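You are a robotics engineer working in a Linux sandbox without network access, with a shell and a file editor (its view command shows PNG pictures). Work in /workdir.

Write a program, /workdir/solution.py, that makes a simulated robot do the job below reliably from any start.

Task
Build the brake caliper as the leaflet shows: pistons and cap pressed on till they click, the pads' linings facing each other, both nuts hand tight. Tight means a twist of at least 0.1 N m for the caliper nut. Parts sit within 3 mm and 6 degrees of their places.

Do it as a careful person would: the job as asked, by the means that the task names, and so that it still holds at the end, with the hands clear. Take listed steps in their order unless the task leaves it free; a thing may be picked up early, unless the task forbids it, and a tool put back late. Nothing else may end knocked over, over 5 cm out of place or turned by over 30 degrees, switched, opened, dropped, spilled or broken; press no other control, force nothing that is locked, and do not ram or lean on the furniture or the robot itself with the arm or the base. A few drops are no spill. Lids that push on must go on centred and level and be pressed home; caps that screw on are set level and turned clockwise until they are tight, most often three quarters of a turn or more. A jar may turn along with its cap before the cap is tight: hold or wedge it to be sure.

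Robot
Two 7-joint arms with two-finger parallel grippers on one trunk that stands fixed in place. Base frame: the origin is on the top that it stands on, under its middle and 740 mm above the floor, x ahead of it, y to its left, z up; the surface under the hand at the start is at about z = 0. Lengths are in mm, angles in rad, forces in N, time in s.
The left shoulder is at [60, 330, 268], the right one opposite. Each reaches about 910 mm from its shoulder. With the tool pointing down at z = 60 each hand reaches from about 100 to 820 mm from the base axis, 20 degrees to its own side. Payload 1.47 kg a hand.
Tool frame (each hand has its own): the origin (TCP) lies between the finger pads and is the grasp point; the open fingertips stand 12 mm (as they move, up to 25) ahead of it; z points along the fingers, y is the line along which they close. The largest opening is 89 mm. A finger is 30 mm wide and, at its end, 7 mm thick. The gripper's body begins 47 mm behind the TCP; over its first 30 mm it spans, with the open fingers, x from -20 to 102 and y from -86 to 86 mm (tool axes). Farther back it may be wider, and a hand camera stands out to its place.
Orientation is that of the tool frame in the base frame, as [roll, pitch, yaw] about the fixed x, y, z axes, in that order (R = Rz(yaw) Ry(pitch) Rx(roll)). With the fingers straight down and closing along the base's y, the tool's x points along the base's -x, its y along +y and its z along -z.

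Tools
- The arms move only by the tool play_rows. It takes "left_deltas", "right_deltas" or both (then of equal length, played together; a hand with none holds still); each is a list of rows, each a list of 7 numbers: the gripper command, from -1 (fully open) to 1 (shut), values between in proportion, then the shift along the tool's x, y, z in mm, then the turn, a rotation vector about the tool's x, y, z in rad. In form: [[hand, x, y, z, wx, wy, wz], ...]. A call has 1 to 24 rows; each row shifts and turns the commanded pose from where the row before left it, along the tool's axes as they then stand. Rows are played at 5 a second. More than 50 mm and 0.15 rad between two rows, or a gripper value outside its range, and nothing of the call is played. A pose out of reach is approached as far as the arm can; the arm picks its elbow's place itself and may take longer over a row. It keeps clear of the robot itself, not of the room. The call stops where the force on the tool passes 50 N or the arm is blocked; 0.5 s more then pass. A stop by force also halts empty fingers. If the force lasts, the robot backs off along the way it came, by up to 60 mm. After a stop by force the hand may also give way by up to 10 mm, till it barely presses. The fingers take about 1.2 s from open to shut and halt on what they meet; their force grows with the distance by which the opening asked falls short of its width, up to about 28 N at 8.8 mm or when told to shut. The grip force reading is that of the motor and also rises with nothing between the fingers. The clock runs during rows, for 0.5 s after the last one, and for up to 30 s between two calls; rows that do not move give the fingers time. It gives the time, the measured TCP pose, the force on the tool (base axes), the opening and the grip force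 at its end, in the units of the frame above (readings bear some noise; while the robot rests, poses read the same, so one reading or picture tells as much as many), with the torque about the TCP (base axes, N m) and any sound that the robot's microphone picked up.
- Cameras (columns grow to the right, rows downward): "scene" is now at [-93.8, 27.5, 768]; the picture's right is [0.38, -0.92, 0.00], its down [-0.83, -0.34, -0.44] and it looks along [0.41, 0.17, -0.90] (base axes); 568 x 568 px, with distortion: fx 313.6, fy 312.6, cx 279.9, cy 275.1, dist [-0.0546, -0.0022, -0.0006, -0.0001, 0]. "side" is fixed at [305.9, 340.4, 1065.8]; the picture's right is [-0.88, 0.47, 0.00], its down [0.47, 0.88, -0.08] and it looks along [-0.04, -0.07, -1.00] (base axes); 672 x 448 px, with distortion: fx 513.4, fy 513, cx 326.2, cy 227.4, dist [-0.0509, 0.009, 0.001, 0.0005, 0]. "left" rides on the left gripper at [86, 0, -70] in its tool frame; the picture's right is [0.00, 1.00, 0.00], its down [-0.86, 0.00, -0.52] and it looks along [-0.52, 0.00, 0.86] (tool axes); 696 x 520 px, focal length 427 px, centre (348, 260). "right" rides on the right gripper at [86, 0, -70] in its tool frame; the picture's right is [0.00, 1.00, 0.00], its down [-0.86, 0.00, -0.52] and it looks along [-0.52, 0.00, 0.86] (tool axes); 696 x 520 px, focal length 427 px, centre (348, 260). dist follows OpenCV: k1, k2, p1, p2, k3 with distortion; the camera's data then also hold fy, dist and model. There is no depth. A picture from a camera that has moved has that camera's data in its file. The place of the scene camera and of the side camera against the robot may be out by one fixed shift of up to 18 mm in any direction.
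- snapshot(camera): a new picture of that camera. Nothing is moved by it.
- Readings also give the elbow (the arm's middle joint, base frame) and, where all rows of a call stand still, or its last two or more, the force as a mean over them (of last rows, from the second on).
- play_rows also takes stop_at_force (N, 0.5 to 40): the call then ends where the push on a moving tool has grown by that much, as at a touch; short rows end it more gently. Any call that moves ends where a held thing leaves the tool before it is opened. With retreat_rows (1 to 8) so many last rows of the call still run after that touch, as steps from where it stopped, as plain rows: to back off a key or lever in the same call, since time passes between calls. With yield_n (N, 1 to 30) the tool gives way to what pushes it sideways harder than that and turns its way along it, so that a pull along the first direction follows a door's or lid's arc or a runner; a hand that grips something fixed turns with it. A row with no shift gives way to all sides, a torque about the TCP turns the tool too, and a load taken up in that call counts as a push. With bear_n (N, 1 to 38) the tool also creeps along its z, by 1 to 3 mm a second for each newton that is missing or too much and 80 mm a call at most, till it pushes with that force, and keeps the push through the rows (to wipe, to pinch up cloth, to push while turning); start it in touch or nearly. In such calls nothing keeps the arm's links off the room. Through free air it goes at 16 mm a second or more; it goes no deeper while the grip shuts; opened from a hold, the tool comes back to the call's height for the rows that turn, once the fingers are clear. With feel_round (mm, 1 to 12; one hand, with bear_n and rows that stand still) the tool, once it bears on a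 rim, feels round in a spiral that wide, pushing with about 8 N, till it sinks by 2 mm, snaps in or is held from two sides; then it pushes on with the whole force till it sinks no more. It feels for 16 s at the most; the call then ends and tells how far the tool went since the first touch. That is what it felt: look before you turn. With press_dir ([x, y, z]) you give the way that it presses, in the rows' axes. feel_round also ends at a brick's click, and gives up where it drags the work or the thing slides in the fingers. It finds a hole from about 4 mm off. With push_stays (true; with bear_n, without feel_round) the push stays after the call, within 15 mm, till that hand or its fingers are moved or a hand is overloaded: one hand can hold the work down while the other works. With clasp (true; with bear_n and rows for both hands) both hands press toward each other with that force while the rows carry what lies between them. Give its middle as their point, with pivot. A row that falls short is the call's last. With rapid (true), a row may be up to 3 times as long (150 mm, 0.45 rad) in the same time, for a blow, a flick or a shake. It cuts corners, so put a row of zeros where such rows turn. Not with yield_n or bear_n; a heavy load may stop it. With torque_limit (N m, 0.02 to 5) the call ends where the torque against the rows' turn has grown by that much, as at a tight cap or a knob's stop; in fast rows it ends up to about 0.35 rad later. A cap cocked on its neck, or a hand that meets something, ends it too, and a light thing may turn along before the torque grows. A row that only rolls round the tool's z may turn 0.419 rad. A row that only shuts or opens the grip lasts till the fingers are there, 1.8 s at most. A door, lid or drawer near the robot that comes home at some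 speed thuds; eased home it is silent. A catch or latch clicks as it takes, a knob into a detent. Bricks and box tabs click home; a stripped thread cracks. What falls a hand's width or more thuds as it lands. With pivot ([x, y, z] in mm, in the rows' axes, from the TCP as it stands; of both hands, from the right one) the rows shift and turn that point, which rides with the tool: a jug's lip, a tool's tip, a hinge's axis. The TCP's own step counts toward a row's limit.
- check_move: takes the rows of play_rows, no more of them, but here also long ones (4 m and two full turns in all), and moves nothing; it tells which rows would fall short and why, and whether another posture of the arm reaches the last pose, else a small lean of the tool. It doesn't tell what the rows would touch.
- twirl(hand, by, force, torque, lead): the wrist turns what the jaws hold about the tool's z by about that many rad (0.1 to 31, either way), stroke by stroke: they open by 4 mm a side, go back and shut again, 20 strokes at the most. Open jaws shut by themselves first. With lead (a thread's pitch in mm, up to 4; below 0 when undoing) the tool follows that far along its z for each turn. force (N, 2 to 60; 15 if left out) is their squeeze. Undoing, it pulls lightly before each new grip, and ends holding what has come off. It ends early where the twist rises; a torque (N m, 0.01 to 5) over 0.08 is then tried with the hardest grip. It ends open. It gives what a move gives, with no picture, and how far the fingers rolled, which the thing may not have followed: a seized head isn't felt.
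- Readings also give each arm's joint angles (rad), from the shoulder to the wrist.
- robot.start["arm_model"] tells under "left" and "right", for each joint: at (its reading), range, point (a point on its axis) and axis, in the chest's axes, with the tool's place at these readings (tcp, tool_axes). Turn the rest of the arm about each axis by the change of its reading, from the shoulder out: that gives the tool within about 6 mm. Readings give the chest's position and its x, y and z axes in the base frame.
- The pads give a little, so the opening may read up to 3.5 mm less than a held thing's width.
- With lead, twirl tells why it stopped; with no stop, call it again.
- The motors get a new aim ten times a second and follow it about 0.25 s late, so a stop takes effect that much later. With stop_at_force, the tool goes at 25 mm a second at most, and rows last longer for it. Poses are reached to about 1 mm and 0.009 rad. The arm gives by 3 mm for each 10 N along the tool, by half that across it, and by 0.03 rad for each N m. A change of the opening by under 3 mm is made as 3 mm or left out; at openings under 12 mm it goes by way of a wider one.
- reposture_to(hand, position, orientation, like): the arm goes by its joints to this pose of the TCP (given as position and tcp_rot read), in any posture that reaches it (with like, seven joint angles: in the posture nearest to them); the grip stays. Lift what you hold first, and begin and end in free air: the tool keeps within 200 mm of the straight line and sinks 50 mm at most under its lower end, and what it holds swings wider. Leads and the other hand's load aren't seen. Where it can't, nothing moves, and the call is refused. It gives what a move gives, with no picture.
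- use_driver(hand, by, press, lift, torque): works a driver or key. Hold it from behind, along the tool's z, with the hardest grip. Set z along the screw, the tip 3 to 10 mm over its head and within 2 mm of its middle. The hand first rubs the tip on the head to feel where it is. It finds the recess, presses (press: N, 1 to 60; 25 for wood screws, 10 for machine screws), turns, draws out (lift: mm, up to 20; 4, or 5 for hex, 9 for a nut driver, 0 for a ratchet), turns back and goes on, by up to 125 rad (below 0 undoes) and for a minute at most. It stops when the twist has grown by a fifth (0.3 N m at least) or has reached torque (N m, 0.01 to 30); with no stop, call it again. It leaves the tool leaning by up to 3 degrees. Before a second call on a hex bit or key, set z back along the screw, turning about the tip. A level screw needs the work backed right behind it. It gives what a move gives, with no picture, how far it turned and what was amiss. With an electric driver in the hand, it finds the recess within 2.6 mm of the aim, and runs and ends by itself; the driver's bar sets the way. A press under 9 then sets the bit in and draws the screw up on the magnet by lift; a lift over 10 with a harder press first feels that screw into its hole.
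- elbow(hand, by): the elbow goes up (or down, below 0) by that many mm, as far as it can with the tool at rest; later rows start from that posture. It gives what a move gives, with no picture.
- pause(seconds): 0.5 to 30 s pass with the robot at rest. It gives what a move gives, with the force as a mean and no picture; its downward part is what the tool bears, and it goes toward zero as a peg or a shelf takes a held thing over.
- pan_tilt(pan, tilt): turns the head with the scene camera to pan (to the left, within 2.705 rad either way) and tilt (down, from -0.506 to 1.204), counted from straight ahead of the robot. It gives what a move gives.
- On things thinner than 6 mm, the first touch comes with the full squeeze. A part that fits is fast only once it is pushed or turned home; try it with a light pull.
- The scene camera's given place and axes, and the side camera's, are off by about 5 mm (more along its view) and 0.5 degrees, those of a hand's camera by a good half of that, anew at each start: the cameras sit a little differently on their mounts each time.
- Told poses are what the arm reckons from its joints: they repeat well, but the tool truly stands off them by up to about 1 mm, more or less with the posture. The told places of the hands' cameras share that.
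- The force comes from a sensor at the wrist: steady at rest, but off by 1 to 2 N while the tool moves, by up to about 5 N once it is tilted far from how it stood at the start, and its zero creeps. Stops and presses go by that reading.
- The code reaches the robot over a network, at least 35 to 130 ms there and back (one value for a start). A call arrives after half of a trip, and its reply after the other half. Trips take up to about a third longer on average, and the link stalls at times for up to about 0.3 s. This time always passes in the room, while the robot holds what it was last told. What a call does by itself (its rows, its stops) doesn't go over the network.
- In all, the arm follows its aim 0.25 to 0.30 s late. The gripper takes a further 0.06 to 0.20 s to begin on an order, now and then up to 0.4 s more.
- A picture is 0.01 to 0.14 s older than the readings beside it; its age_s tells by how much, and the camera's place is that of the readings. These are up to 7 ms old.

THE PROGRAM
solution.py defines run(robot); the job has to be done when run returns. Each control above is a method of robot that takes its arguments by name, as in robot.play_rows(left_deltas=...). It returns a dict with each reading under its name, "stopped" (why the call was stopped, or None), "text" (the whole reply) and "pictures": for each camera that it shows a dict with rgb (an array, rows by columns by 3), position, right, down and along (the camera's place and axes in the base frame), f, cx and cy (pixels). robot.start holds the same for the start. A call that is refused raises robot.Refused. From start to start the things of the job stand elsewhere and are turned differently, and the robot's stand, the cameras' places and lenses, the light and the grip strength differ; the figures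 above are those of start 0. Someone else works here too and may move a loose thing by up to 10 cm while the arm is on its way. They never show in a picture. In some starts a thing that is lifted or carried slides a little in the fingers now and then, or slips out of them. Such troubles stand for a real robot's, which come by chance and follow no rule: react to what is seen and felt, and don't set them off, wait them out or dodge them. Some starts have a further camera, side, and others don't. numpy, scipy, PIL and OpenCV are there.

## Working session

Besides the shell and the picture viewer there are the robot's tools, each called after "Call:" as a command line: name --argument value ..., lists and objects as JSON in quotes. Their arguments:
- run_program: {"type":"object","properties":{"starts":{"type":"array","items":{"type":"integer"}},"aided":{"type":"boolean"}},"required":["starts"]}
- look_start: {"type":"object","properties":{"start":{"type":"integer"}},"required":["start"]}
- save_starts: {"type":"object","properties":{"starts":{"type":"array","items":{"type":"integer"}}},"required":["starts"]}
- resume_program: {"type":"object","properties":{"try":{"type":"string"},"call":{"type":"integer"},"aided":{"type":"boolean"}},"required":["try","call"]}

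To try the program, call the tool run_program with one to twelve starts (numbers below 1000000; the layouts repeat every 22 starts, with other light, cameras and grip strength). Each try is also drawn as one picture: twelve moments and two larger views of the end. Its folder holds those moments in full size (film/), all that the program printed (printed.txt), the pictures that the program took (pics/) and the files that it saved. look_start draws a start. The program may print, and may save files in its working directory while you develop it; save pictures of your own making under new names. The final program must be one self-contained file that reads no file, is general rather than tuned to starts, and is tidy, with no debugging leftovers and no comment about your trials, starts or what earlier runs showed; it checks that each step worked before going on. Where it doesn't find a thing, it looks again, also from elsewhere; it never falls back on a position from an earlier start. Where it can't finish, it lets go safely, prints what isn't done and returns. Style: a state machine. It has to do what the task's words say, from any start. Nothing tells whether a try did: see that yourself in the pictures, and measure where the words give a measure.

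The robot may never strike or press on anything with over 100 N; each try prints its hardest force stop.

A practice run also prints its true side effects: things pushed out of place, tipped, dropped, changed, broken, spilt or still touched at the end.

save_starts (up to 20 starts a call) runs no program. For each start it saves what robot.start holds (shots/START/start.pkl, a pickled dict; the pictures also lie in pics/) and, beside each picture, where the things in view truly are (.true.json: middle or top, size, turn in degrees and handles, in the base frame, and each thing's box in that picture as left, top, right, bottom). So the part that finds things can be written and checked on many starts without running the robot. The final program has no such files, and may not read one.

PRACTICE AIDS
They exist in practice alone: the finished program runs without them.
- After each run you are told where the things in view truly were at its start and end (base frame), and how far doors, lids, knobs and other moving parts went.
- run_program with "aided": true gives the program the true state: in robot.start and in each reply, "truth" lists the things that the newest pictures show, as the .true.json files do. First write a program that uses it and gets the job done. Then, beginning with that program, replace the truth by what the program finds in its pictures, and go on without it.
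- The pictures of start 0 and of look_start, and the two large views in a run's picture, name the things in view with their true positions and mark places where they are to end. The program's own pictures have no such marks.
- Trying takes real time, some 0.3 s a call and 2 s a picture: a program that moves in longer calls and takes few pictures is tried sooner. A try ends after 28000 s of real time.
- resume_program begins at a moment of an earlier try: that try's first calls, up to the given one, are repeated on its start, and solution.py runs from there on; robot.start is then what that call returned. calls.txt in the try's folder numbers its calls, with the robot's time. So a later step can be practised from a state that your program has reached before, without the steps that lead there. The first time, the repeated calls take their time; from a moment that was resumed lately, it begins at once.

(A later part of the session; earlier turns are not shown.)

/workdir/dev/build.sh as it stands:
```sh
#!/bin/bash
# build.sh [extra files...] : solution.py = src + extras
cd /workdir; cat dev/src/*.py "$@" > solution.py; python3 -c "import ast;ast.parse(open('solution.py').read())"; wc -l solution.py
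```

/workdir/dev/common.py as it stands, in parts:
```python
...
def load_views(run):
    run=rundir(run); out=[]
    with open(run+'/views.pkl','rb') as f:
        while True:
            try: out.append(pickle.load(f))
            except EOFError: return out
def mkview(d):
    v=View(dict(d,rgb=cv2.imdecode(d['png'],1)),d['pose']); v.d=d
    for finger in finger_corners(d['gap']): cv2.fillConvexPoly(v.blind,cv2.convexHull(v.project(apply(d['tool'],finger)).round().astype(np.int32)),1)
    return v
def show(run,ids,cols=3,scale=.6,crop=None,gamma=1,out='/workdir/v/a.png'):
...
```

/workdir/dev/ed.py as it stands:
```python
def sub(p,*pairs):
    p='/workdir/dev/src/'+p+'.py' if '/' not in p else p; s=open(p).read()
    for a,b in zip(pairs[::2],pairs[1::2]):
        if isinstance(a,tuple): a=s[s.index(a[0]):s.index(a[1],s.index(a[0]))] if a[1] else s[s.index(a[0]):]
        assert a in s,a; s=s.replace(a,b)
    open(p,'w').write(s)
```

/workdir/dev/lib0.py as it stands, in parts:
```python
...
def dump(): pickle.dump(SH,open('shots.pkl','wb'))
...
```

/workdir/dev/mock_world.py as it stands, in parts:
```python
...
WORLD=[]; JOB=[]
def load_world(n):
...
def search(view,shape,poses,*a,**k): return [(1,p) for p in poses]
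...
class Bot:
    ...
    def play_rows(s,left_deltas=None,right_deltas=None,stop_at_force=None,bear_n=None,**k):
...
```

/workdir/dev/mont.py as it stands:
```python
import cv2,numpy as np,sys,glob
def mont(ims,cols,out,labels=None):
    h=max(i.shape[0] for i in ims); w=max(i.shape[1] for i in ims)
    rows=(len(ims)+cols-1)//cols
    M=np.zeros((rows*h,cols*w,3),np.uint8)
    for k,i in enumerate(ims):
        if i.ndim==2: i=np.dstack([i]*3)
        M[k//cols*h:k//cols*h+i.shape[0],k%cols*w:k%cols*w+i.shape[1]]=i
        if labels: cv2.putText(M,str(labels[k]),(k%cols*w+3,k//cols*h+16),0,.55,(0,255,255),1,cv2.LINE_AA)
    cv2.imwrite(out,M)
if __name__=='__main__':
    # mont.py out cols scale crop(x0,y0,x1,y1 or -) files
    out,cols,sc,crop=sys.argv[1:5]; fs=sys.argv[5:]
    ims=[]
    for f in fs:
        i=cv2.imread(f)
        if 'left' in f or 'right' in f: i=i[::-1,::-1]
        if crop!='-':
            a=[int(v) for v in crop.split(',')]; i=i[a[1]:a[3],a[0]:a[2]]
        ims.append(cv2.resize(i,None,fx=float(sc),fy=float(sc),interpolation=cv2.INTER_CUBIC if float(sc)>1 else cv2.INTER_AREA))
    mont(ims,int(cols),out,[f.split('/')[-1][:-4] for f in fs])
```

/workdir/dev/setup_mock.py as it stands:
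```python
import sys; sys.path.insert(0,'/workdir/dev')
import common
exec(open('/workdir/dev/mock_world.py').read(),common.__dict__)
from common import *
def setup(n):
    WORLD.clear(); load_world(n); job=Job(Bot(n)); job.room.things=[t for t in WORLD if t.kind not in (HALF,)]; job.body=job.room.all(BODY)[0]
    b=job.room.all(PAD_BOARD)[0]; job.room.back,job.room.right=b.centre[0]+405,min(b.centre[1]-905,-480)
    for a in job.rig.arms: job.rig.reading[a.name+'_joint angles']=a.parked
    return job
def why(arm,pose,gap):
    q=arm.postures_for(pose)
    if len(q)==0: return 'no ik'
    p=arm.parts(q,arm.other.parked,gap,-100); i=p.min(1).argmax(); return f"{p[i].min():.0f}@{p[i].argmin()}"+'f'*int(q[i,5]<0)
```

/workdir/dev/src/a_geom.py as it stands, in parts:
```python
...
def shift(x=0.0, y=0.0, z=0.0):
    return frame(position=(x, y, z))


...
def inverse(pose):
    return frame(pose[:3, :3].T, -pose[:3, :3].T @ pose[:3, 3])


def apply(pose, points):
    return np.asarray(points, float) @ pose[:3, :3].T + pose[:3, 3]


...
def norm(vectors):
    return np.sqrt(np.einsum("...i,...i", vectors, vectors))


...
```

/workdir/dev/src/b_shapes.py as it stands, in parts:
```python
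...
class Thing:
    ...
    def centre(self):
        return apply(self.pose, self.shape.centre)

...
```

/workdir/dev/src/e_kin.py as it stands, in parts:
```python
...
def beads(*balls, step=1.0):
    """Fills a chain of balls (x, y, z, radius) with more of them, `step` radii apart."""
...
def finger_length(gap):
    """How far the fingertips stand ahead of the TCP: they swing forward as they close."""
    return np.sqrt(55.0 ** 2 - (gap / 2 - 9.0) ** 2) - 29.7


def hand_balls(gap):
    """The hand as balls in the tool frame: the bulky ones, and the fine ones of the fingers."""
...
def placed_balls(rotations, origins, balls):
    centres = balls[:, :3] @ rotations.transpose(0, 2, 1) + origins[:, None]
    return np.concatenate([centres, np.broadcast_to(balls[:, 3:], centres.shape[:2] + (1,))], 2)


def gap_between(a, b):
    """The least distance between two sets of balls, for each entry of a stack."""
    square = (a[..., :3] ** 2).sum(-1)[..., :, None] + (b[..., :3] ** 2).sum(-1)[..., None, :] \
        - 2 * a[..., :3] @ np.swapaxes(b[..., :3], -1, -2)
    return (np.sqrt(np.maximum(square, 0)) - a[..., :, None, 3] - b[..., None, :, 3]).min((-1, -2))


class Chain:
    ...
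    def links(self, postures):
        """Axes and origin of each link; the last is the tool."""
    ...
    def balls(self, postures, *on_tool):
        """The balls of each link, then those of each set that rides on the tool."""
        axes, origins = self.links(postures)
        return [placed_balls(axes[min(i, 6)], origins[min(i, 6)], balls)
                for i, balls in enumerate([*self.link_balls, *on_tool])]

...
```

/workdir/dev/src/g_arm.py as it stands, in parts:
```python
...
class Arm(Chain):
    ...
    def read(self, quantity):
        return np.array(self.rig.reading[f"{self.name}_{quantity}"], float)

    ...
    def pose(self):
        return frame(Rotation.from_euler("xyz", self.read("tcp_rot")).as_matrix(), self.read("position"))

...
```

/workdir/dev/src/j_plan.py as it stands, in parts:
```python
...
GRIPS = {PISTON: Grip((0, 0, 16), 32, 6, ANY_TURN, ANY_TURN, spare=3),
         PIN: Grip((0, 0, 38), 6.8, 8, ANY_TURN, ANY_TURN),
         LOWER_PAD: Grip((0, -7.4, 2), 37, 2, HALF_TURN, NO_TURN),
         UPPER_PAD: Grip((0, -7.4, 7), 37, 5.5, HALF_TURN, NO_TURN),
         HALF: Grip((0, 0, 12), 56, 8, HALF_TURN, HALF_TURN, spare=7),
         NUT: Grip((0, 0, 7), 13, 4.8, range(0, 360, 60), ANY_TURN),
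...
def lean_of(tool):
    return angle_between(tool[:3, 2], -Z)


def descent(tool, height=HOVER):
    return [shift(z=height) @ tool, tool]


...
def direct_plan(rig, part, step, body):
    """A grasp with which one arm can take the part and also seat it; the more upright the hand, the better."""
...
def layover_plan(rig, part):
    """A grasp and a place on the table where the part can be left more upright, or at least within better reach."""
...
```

```bash
cd /workdir; cat > solution.py <<'EOF'
import numpy as np, re, pickle
from scipy.spatial.transform import Rotation as Ro
def run(robot):
    s = robot.pause(seconds=0.5); hand='left'; out=[]
    R0 = Ro.from_euler('xyz', s[hand+'_tcp_rot'])
    s = robot.play_rows(left_deltas=[[0.5,*R0.inv().apply([20,0,0]),0,0,0]]*4)
    def probe(az,z,yaw,lean):
        R0 = Ro.from_euler('xyz', s[hand+'_tcp_rot']); p0 = np.array(s[hand+'_position'])
        u = np.array([np.cos(np.radians(az)), np.sin(np.radians(az)), 0])
        R = Ro.from_euler('z', az+yaw, degrees=True) * Ro.from_euler('y', lean, degrees=True) * Ro.from_euler('x', np.pi)
        pa = np.array([60,330,110]) + u*240
        p = np.array([60,330,z]) + u*145
        rows = [[g, *R0.inv().apply(pa-p0), 0,0,0], [g,0,0,0,*(R0.inv()*R).as_rotvec()], [g, *R.inv().apply(p-pa),0,0,0]] + [[g, *R.inv().apply(-3*u), 0,0,0]]*21
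        t = robot.check_move(**{hand+'_deltas': rows})['text']
        m = re.search(r'\(row (\d+): ([^;]*); short by ([\d.]+)', t)
        if not m: return 'ok'
        r=145-3*(int(m[1])-3)+float(m[3])
        if int(m[1])>3 and m[2].endswith('body'): out.append((az,z,yaw,lean,s['left_finger_gap'],r,R.as_matrix(),np.array([0,0,z])+u*r)); return f"{r:.0f}"
        return '-'
    for g in (0.53, 0.1):
        s = robot.play_rows(left_deltas=[[g,0,0,0,0,0,0]])
        for az,yaw,lean in [(0,0,45),(0,0,30),(0,0,20),(0,30,45),(0,-30,45),(0,60,45),(45,0,45),(-45,0,45),(-80,0,45)][:9 if g>.5 else 4]:
            print(g,az,yaw,lean,':',*[probe(az,z,yaw,lean) for z in (20,28,36,44,52,65,80,95,110,125)])
    pickle.dump(out,open('out.pkl','wb'))
EOF
```

```text
(no output)
```

Call:
resume_program --try "023_start242" --call 211 --aided true

```text
start 242: the program ran to its end; ended at 424 s after 134 calls; force stops 0; side effects: none; picture: runs/028_start242/film.png
truly, at the start (base frame, mm): caliper body middle [264.0, 190.0, 60.0], turned 180.0 degrees; pad pin middle [172.0, 382.0, 32.0], turned -95.0 degrees; brake pad middle [276.0, 474.0, 23.0], turned -95.0 degrees; pad pin middle [169.0, 342.0, 32.0], turned -95.0 degrees; brake pad middle [267.0, 364.0, 23.0], turned 85.0 degrees; outer caliper half middle [206.0, 65.0, 30.0], turned 12.0 degrees; brake piston middle [182.0, 502.0, 20.0], turned -95.0 degrees; caliper nut middle [168.0, -97.0, 15.0], turned 120.0 degrees; brake piston middle [177.0, 439.0, 20.0], turned -95.0 degrees; caliper nut middle [139.0, -24.0, 8.0], turned 58.0 degrees; bleed nipple cap middle [222.0, -85.0, 16.0], turned 9.0 degrees; orange t-shirt middle [467.0, -48.0, 44.0], its own corners (two of the hem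, then the upper outer ends) [[373.0, -56.0, 4.0], [477.0, -29.0, 2.0], [386.0, -177.0, 12.0], [398.0, 12.0, 1.0]], the middle of its top edge [577.0, -80.0, 5.0], 12% lying open; caliper parts board middle [242.0, -28.0, 9.0], turned -107.0 degrees; brake caliper leaflet middle [503.0, 331.0, 133.0], turned -95.0 degrees
truly, at the end (base frame, mm): caliper body middle [264.0, 190.0, 60.0], turned -180.0 degrees; pad pin middle [238.0, 170.0, 61.0], turned 109.0 degrees; brake pad middle [276.0, 474.0, 23.0], turned -94.0 degrees; pad pin middle [169.0, 342.0, 32.0], turned -94.0 degrees; brake pad middle [267.0, 364.0, 23.0], turned 86.0 degrees; outer caliper half middle [206.0, 65.0, 30.0], turned 12.0 degrees; brake piston middle [246.0, 196.0, 49.0], turned 162.0 degrees; caliper nut middle [168.0, -97.0, 15.0], turned 120.0 degrees; brake piston middle [283.0, 197.0, 49.0], turned -127.0 degrees; caliper nut middle [139.0, -24.0, 8.0], turned 58.0 degrees; bleed nipple cap middle [222.0, -85.0, 16.0], turned 9.0 degrees; brake pad board middle [226.0, 423.0, 12.0], turned -94.0 degrees; brake caliper leaflet middle [503.0, 331.0, 133.0], turned -95.0 degrees; caliper parts board middle [242.0, -28.0, 9.0], turned -107.0 degrees; orange t-shirt middle [467.0, -48.0, 44.0], its own corners (two of the hem, then the upper outer ends) [[373.0, -56.0, 4.0], [477.0, -29.0, 2.0], [386.0, -177.0, 12.0], [398.0, 12.0, 1.0]], the middle of its top edge [577.0, -80.0, 5.0], 12% lying open
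0.53 0 0 45 : 92 100 108 112 112 112 112 112 101 101
0.53 0 0 30 : 94 98 103 108 109 109 109 109 99 99
0.53 0 0 20 : 97 97 100 103 106 106 106 106 102 95
0.53 0 30 45 : 99 107 114 118 118 118 118 118 106 106
0.53 0 -30 45 : 99 107 114 118 118 118 118 118 106 106
0.53 0 60 45 : 106 110 114 115 115 115 115 115 107 103
0.53 45 0 45 : 88 96 104 108 108 108 108 108 100 100
0.53 -45 0 45 : 87 95 104 108 108 108 108 108 95 95
0.53 -80 0 45 : ok 86 94 99 99 99 99 99 92 92
0.1 0 0 45 : 89 98 106 109 109 109 109 109 98 98
0.1 0 0 30 : 91 96 101 106 107 107 107 107 96 96
0.1 0 0 20 : 97 97 98 101 104 104 104 104 96 93
0.1 0 30 45 : 102 110 118 121 121 121 121 121 110 110
```

```bash
cd /workdir/dev; cat common.py | sed -n 1,40p; cat > t.py <<'EOF'
from common import *
V=load_views(('023',242))
mont([mkview(V[i]).rgb for i in (37,38,79,80)],2,'/tmp/m.png')
im=cv2.imread('/tmp/m.png'); cv2.imwrite('/tmp/m.png',cv2.resize(im,None,fx=.7,fy=.7,interpolation=cv2.INTER_AREA))
EOF
python3 t.py
```

```text
import glob,os,sys,pickle
D=os.path.dirname(os.path.abspath(__file__)); sys.path.insert(0,D)
for _f in sorted(glob.glob(D+'/src/*.py')): exec(compile(open(_f).read(),_f,'exec'))
from mont import mont
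np.set_printoptions(precision=2,suppress=True,linewidth=200)
def camT(c): return frame(Rotation.from_matrix(np.array([c['right'],c['down'],c['along']]).T).as_matrix(),c['position'])
def tcpT(o,h): return frame(Rotation.from_euler('xyz',o[h+'_tcp_rot']).as_matrix(),o[h+'_position'])
_a=np.arcsin(.517)
M0=frame(np.array([[0,1,0],[-np.cos(_a),0,-np.sin(_a)],[-np.sin(_a),0,np.cos(_a)]]).T,[86,0,-70])
def overlay(view,items,size=400,pad=10,flip=True,gamma=1,oo=False,box=None):
    px=[drawn_edges(view,s,p,outline_only=oo)[1] for s,p in items]; al=np.vstack(px)
    lo,hi=(al.min(0)-pad,al.max(0)+pad) if box is None else (np.array(box[:2]),np.array(box[2:])); k=size/(hi-lo).max()
    A=np.float32([[k,0,-lo[0]*k],[0,k,-lo[1]*k]])
    im=cv2.warpAffine(np.ascontiguousarray(view.rgb[:,:,::-1]),A,tuple(np.ceil((hi-lo)*k).astype(int)),flags=cv2.INTER_CUBIC)
    if gamma!=1: im=(255*(im/255.)**gamma).astype(np.uint8)
    for i,p in enumerate(px):
        for q in (p-lo)*k: cv2.circle(im,tuple(np.round(q*16).astype(int)),10,[(0,255,0),(255,255,0),(255,0,255)][i%3],-1,cv2.LINE_AA,4)
    return np.ascontiguousarray(im[::-1,::-1]) if flip else im
import re as _re
def _parts():
    s=open(D+'/src/g_arm.py').read(); s=s[s.index('    def spare('):]; s=s[:s.index('\n\n')]
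    s=s.replace('return np.min([','return np.array([').replace('], axis=0)',']).T').replace('def spare','def parts')
    exec('if 1:\n'+s,globals()); Arm.parts=parts
_parts()
class FakeRobot:
    def __init__(s,n): s.start=pickle.load(open(f'/workdir/shots/{n}/start.pkl','rb'))
def load_views(run):
    run=rundir(run); out=[]
    with open(run+'/views.pkl','rb') as f:
        while True:
            try: out.append(pickle.load(f))
            except EOFError: return out
def mkview(d):
    v=View(dict(d,rgb=cv2.imdecode(d['png'],1)),d['pose']); v.d=d
    for finger in finger_corners(d['gap']): cv2.fillConvexPoly(v.blind,cv2.convexHull(v.project(apply(d['tool'],finger)).round().astype(np.int32)),1)
    return v
def show(run,ids,cols=3,scale=.6,crop=None,gamma=1,out='/workdir/v/a.png'):
    V=load_views(run); ims=[]
    for i in ids:
        im=cv2.imdecode(V[i]['png'],1)[::-1,::-1,::-1]Traceback (most recent call last):
  File "/workdir/dev/t.py", line 2, in <module>
    V=load_views(('023',242))
  File "/workdir/dev/common.py", line 28, in load_views
    run=rundir(run); out=[]
  File "/workdir/dev/common.py", line 48, in rundir
    if isinstance(run,tuple): return f'/workdir/runs/{run[0]:03d}_start{run[1]}'
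                                                     ^^^^^^^^^^^^
ValueError: Unknown format code 'd' for object of type 'str'
```

View /tmp/m.png

```text
The path /tmp/m.png does not exist. Please provide a valid path.
```

```bash
cd /workdir/dev; cat > t.py <<'EOF'
from common import *
show((23,242),[37,38,79,80],2,.65)
EOF
python3 t.py
```

```text
(no output)
```

View /workdir/v/a.png

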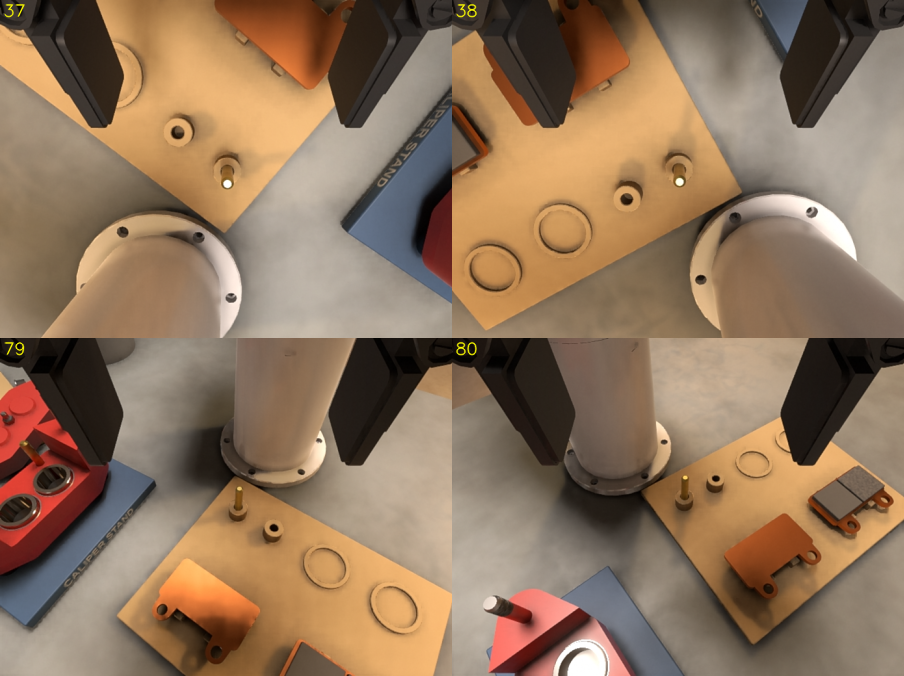

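```bash
cd /workdir/dev; cat > t.py <<'EOF'
from common import *
from scipy.optimize import least_squares
out=pickle.load(open('/workdir/runs/028_start242/out.pkl','rb'))
def gapf(p,o):
    az,z,yaw,lean,gap,r,R,t=o
    x,y,zz,rad=placed_balls(R[None],t[None],hand_balls(gap)[1])[0].T
    return (np.maximum(np.hypot(x-p[0],y)-p[1],abs(zz-p[2])-p[3])-rad).min()
use=[o for o in out if 28<o[1]<100 or (o[1]<100 and o[3]==45 and o[2]<60)]
s=least_squares(lambda p:[gapf(p,o) for o in use],[15,69,62,30],loss='soft_l1'); print(s.x)
import itertools
for k,g in itertools.groupby(out,key=lambda o:(o[0],o[2],o[3],round(o[4]))): print(k,np.array([gapf(s.x,o) for o in g]).round(1))
exec(open('mock_world.py').read())
for n in (3,7,12,18):
    WORLD.clear(); load_world(n); print(n,[(t.kind.name,t.centre.round(),t.pose[:3,2].round(2)) for t in WORLD if t.kind in (NUT,CAP) and norm(MOUNTS[:2]-t.centre[:2]).min()<125])
EOF
python3 t.py
```

```text
[ 17.91  67.84 481.17 447.7 ]
(0, 0, 45, 22) [  1.3  -0.3  -0.   -0.   -0.   -0.   -0.   -0.  -10.7 -10.7]
(0, 0, 30, 22) [  0.8  -0.7  -0.2  -1.3  -0.5  -0.5  -0.5  -0.5 -10.2 -10.2]
(0, 0, 20, 22) [  1.2  -2.   -1.5  -2.   -0.9  -0.9  -0.9  -0.9  -4.8 -11.7]
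(0, 30, 45, 22) [  1.3  -0.3  -0.1   0.5   0.5   0.5   0.5   0.5 -11.5 -11.5]
(0, -30, 45, 22) [  1.3  -0.3  -0.1   0.5   0.5   0.5   0.5   0.5 -11.5 -11.5]
(0, 60, 45, 22) [ -1.2   0.3  -0.3   0.7   0.7   0.7   0.7   0.7  -7.3 -11.3]
(45, 0, 45, 22) [ 1.3 -0.3 -0.3 -0.2 -0.2 -0.2 -0.2 -0.2 -8.2 -8.2]
(-45, 0, 45, 22) [  1.3  -0.3  -0.3  -0.2  -0.2  -0.2  -0.2  -0.2 -13.2 -13.2]
(-80, 0, 45, 22) [-0.3 -0.7  0.3  0.3  0.3  0.3  0.3 -6.6 -6.6]
(0, 0, 45, 40) [  0.6  -1.   -0.1   0.1   0.1   0.1   0.1   0.1 -10.2 -10.2]
(0, 0, 30, 40) [ 0.7  0.2  0.7 -0.5  0.4  0.4  0.4  0.4 -9.9 -9.9]
(0, 0, 20, 40) [  3.7   0.2  -1.8  -1.2  -0.2  -0.2  -0.2  -0.2  -7.7 -10.5]
(0, 30, 45, 40) [  0.6  -1.   -0.1   0.2   0.2   0.2   0.2   0.2 -10.7 -10.7]
3 [('cap', array([ 144., -263.,   16.]), array([0., 0., 1.]))]
7 [('nut', array([ 153., -304.,   15.]), array([0., 0., 1.]))]
12 [('nut', array([ 133., -254.,    9.]), array([ 0.98,  0.  , -0.21]))]
18 [('nut', array([ 168., -303.,   15.]), array([0., 0., 1.]))]
```

```bash
cd /workdir/dev; cat > t.py <<'EOF'
from ed import sub
sub('e_kin', "beads((0, 0, -225, 61), (0, 0, -185, 60), (0, 0, -160, 49), (0, 0, -30, 48), (0, -15, 0, 48)),", "beads((0, 0, -250, 47), (0, 0, -30, 48), (0, -15, 0, 48)),",
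'''class Chain:''', '''def gap_to_bases(balls):
    """The least distance to the zone round the arms' bases that the robot keeps the fingers out of."""
    x, y, z, radii = np.moveaxis(balls, -1, 0)
    return (np.maximum(np.hypot(x - 78, np.abs(y) - 330) - 69.5, np.abs(z - 63) - 31.5) - radii).min(-1)


class Chain:''')
sub('g_arm', "*links, bulky, fingers = self.balls(postures, hand_balls(gap)[0], np.array(fingers))", "*links, bulky, fine, fingers = self.balls(postures, *hand_balls(gap), np.array(fingers))",
"                       gap_between(np.hstack([*links[2:], hand]), foreign) - 28,\n", "                       gap_to_bases(fine) * 6,\n                       gap_between(np.hstack([*links[2:], hand]), foreign) - 28,\n")
EOF
python3 t.py; cat > tnear.py <<'EOF'
from setup_mock import *
import time
for n in map(int,sys.argv[1:]):
    job=setup(n)
    for part in [t for t in WORLD if t.kind in GRIPS and norm(MOUNTS[:2]-t.centre[:2]).min()<120]:
        step=[s for s in job.steps if s.kind is part.kind][-1]; t=time.time()
        try:
            plan=direct_plan(job.rig,part,step,job.body) or layover_plan(job.rig,part); tool=part.pose@inverse(plan.grasp)
            print(n,part.kind.name,plan.arm.name,'lean',round(np.degrees(lean_of(tool))),'hold',apply(plan.grasp,GRIPS[part.kind].point),'tip',round(finger_length(GRIPS[part.kind].width),1),'open',plan.opening,'lay',None if plan.layover is None else round(plan.layover[2,2],2),[why(plan.arm,p,plan.opening) for p in descent(tool)],round(time.time()-t))
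        except Setback as e: print(n,part.kind.name,e)
EOF
python3 tnear.py 0 2 3 7 12 18
```

```text
0 pin left lean 30 hold [-11.     0.    17.01] tip 25.0 open 22.8 lay None ['27@2', '28@2f'] 15
2 pin left lean 30 hold [11.    0.   17.01] tip 25.0 open 22.8 lay None ['18@2', '19@2f'] 13
3 piston right lean 30 hold [12.5   0.   21.45] tip 24.9 open 48 lay None ['13@5', '20@5'] 12
3 cap right lean 30 hold [11.    0.   20.22] tip 25.2 open 28.2 lay None ['9@4f', '9@4f'] 10
7 nut no way to take the nut
12 nut right lean 30 hold [-6.78  0.   27.75] tip 25.2 open 21 lay -0.21 ['11@2f', '11@2'] 9
18 piston right lean 30 hold [12.5   0.   21.45] tip 24.9 open 48 lay None ['13@5', '20@5'] 15
18 nut right lean 30 hold [11.    0.   20.44] tip 25.2 open 29 lay None ['10@4f', '10@4'] 12
```

```bash
cd /workdir/dev; cat > t.py <<'EOF'
from ed import sub
sub('j_plan', "        for offset in {low_corner, sideways, -sideways}:\n", "        for offset in {low_corner, *offsets}:\n",
"    skews = (0, 20, -20) if part.kind is NUT else (0,)\n", "    skews, offsets = ((0, 20, -20), (11, 6, -6, -11)) if part.kind is NUT else ((0,), (sideways, -sideways))\n",
"""    grip, found = GRIPS[part.kind], []
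    for penalty, hold in options:
        for shallower, play in itertools.product((0, 0.3, 0.7), (16, 8)):
""", """    grip, found = GRIPS[part.kind], []
    for penalty, hold in options:
        for shallower, play in itertools.product((0, 0.3, 0.7, 1) if part.kind is NUT else (0, 0.3, 0.7), (16, 8)):
""")
EOF
python3 t.py; python3 tnear.py 7 12
```

```text
7 nut left lean 20 hold [-4.36  0.   24.95] tip 25.2 open 29 lay None ['3@5', '3@5'] 9
12 nut right lean 30 hold [-2.5   0.   26.51] tip 25.2 open 21 lay -0.21 ['8@2f', '8@2f'] 13
```

```bash
cd /workdir/dev; sed -i 's/(11, 6, -6, -11)/(11, 7.5, -7.5, -11)/; s/(0, 0.3, 0.7, 1) if part.kind is NUT/(0, 0.3, 0.7, 1, 1.2) if part.kind is NUT/' src/j_plan.py; cat > t.py <<'EOF'
from setup_mock import *
job=setup(7); part=[t for t in WORLD if t.kind is NUT and t.centre[1]<-290][0]; step=job.steps[-2]; P0=part.pose
for d in [(0,0,0),(-1,0,0),(-1,-1,-.5),(0,1,-1),(1,0,.5)]:
    part.pose=shift(*d)@P0
    plan=direct_plan(job.rig,part,step,job.body)
    if not plan: print(d,None); continue
    tool=part.pose@inverse(plan.grasp)
    print(d,plan.arm.name,'lean',round(np.degrees(lean_of(tool))),'hold',apply(plan.grasp,GRIPS[part.kind].point),'open',plan.opening,[why(plan.arm,p,plan.opening) for p in descent(tool)])
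EOF
python3 t.py
```

```text
(0, 0, 0) left lean 20 hold [-5.53  0.   25.86] open 29 ['5@5', '5@5']
(-1, 0, 0) left lean 20 hold [-5.53  0.   25.86] open 29 ['4@5', '4@5']
(-1, -1, -0.5) left lean 20 hold [-5.53  0.   25.86] open 29 ['3@5', '3@5']
(0, 1, -1) None
(1, 0, 0.5) left lean 20 hold [-9.03  0.   25.86] open 29 ['9@5', '9@5']
```

```bash
cd /workdir; time python3 dev/mock.py 7 12 18 0
```

```text
7 95s calls 441 R30 R0 R10 R10 R0 R0 R0 L0 L20 L0 | The caliper is built. x1
12 171s calls 549 R0 R0 R10 R10 R0 L0 R8 L10 R30~ R20~ R10~ R0 L0 | The caliper is built. x1
18 189s calls 516 L20 R0 R10 R10 R0 R0 L9 R30 R45~ R0~ R0 R20 | The caliper is built. x1
0 140s calls 458 L0 L20 L20 L20 L0 L10 L11 L0 R20~ L0~ L0 L0 | The caliper is built. x1
real	5m13.970s
user	9m52.541s
sys	0m0.871s
```

```bash
cd /workdir; dev/build.sh dev/dbg.py
```

```text
1813 solution.py
```

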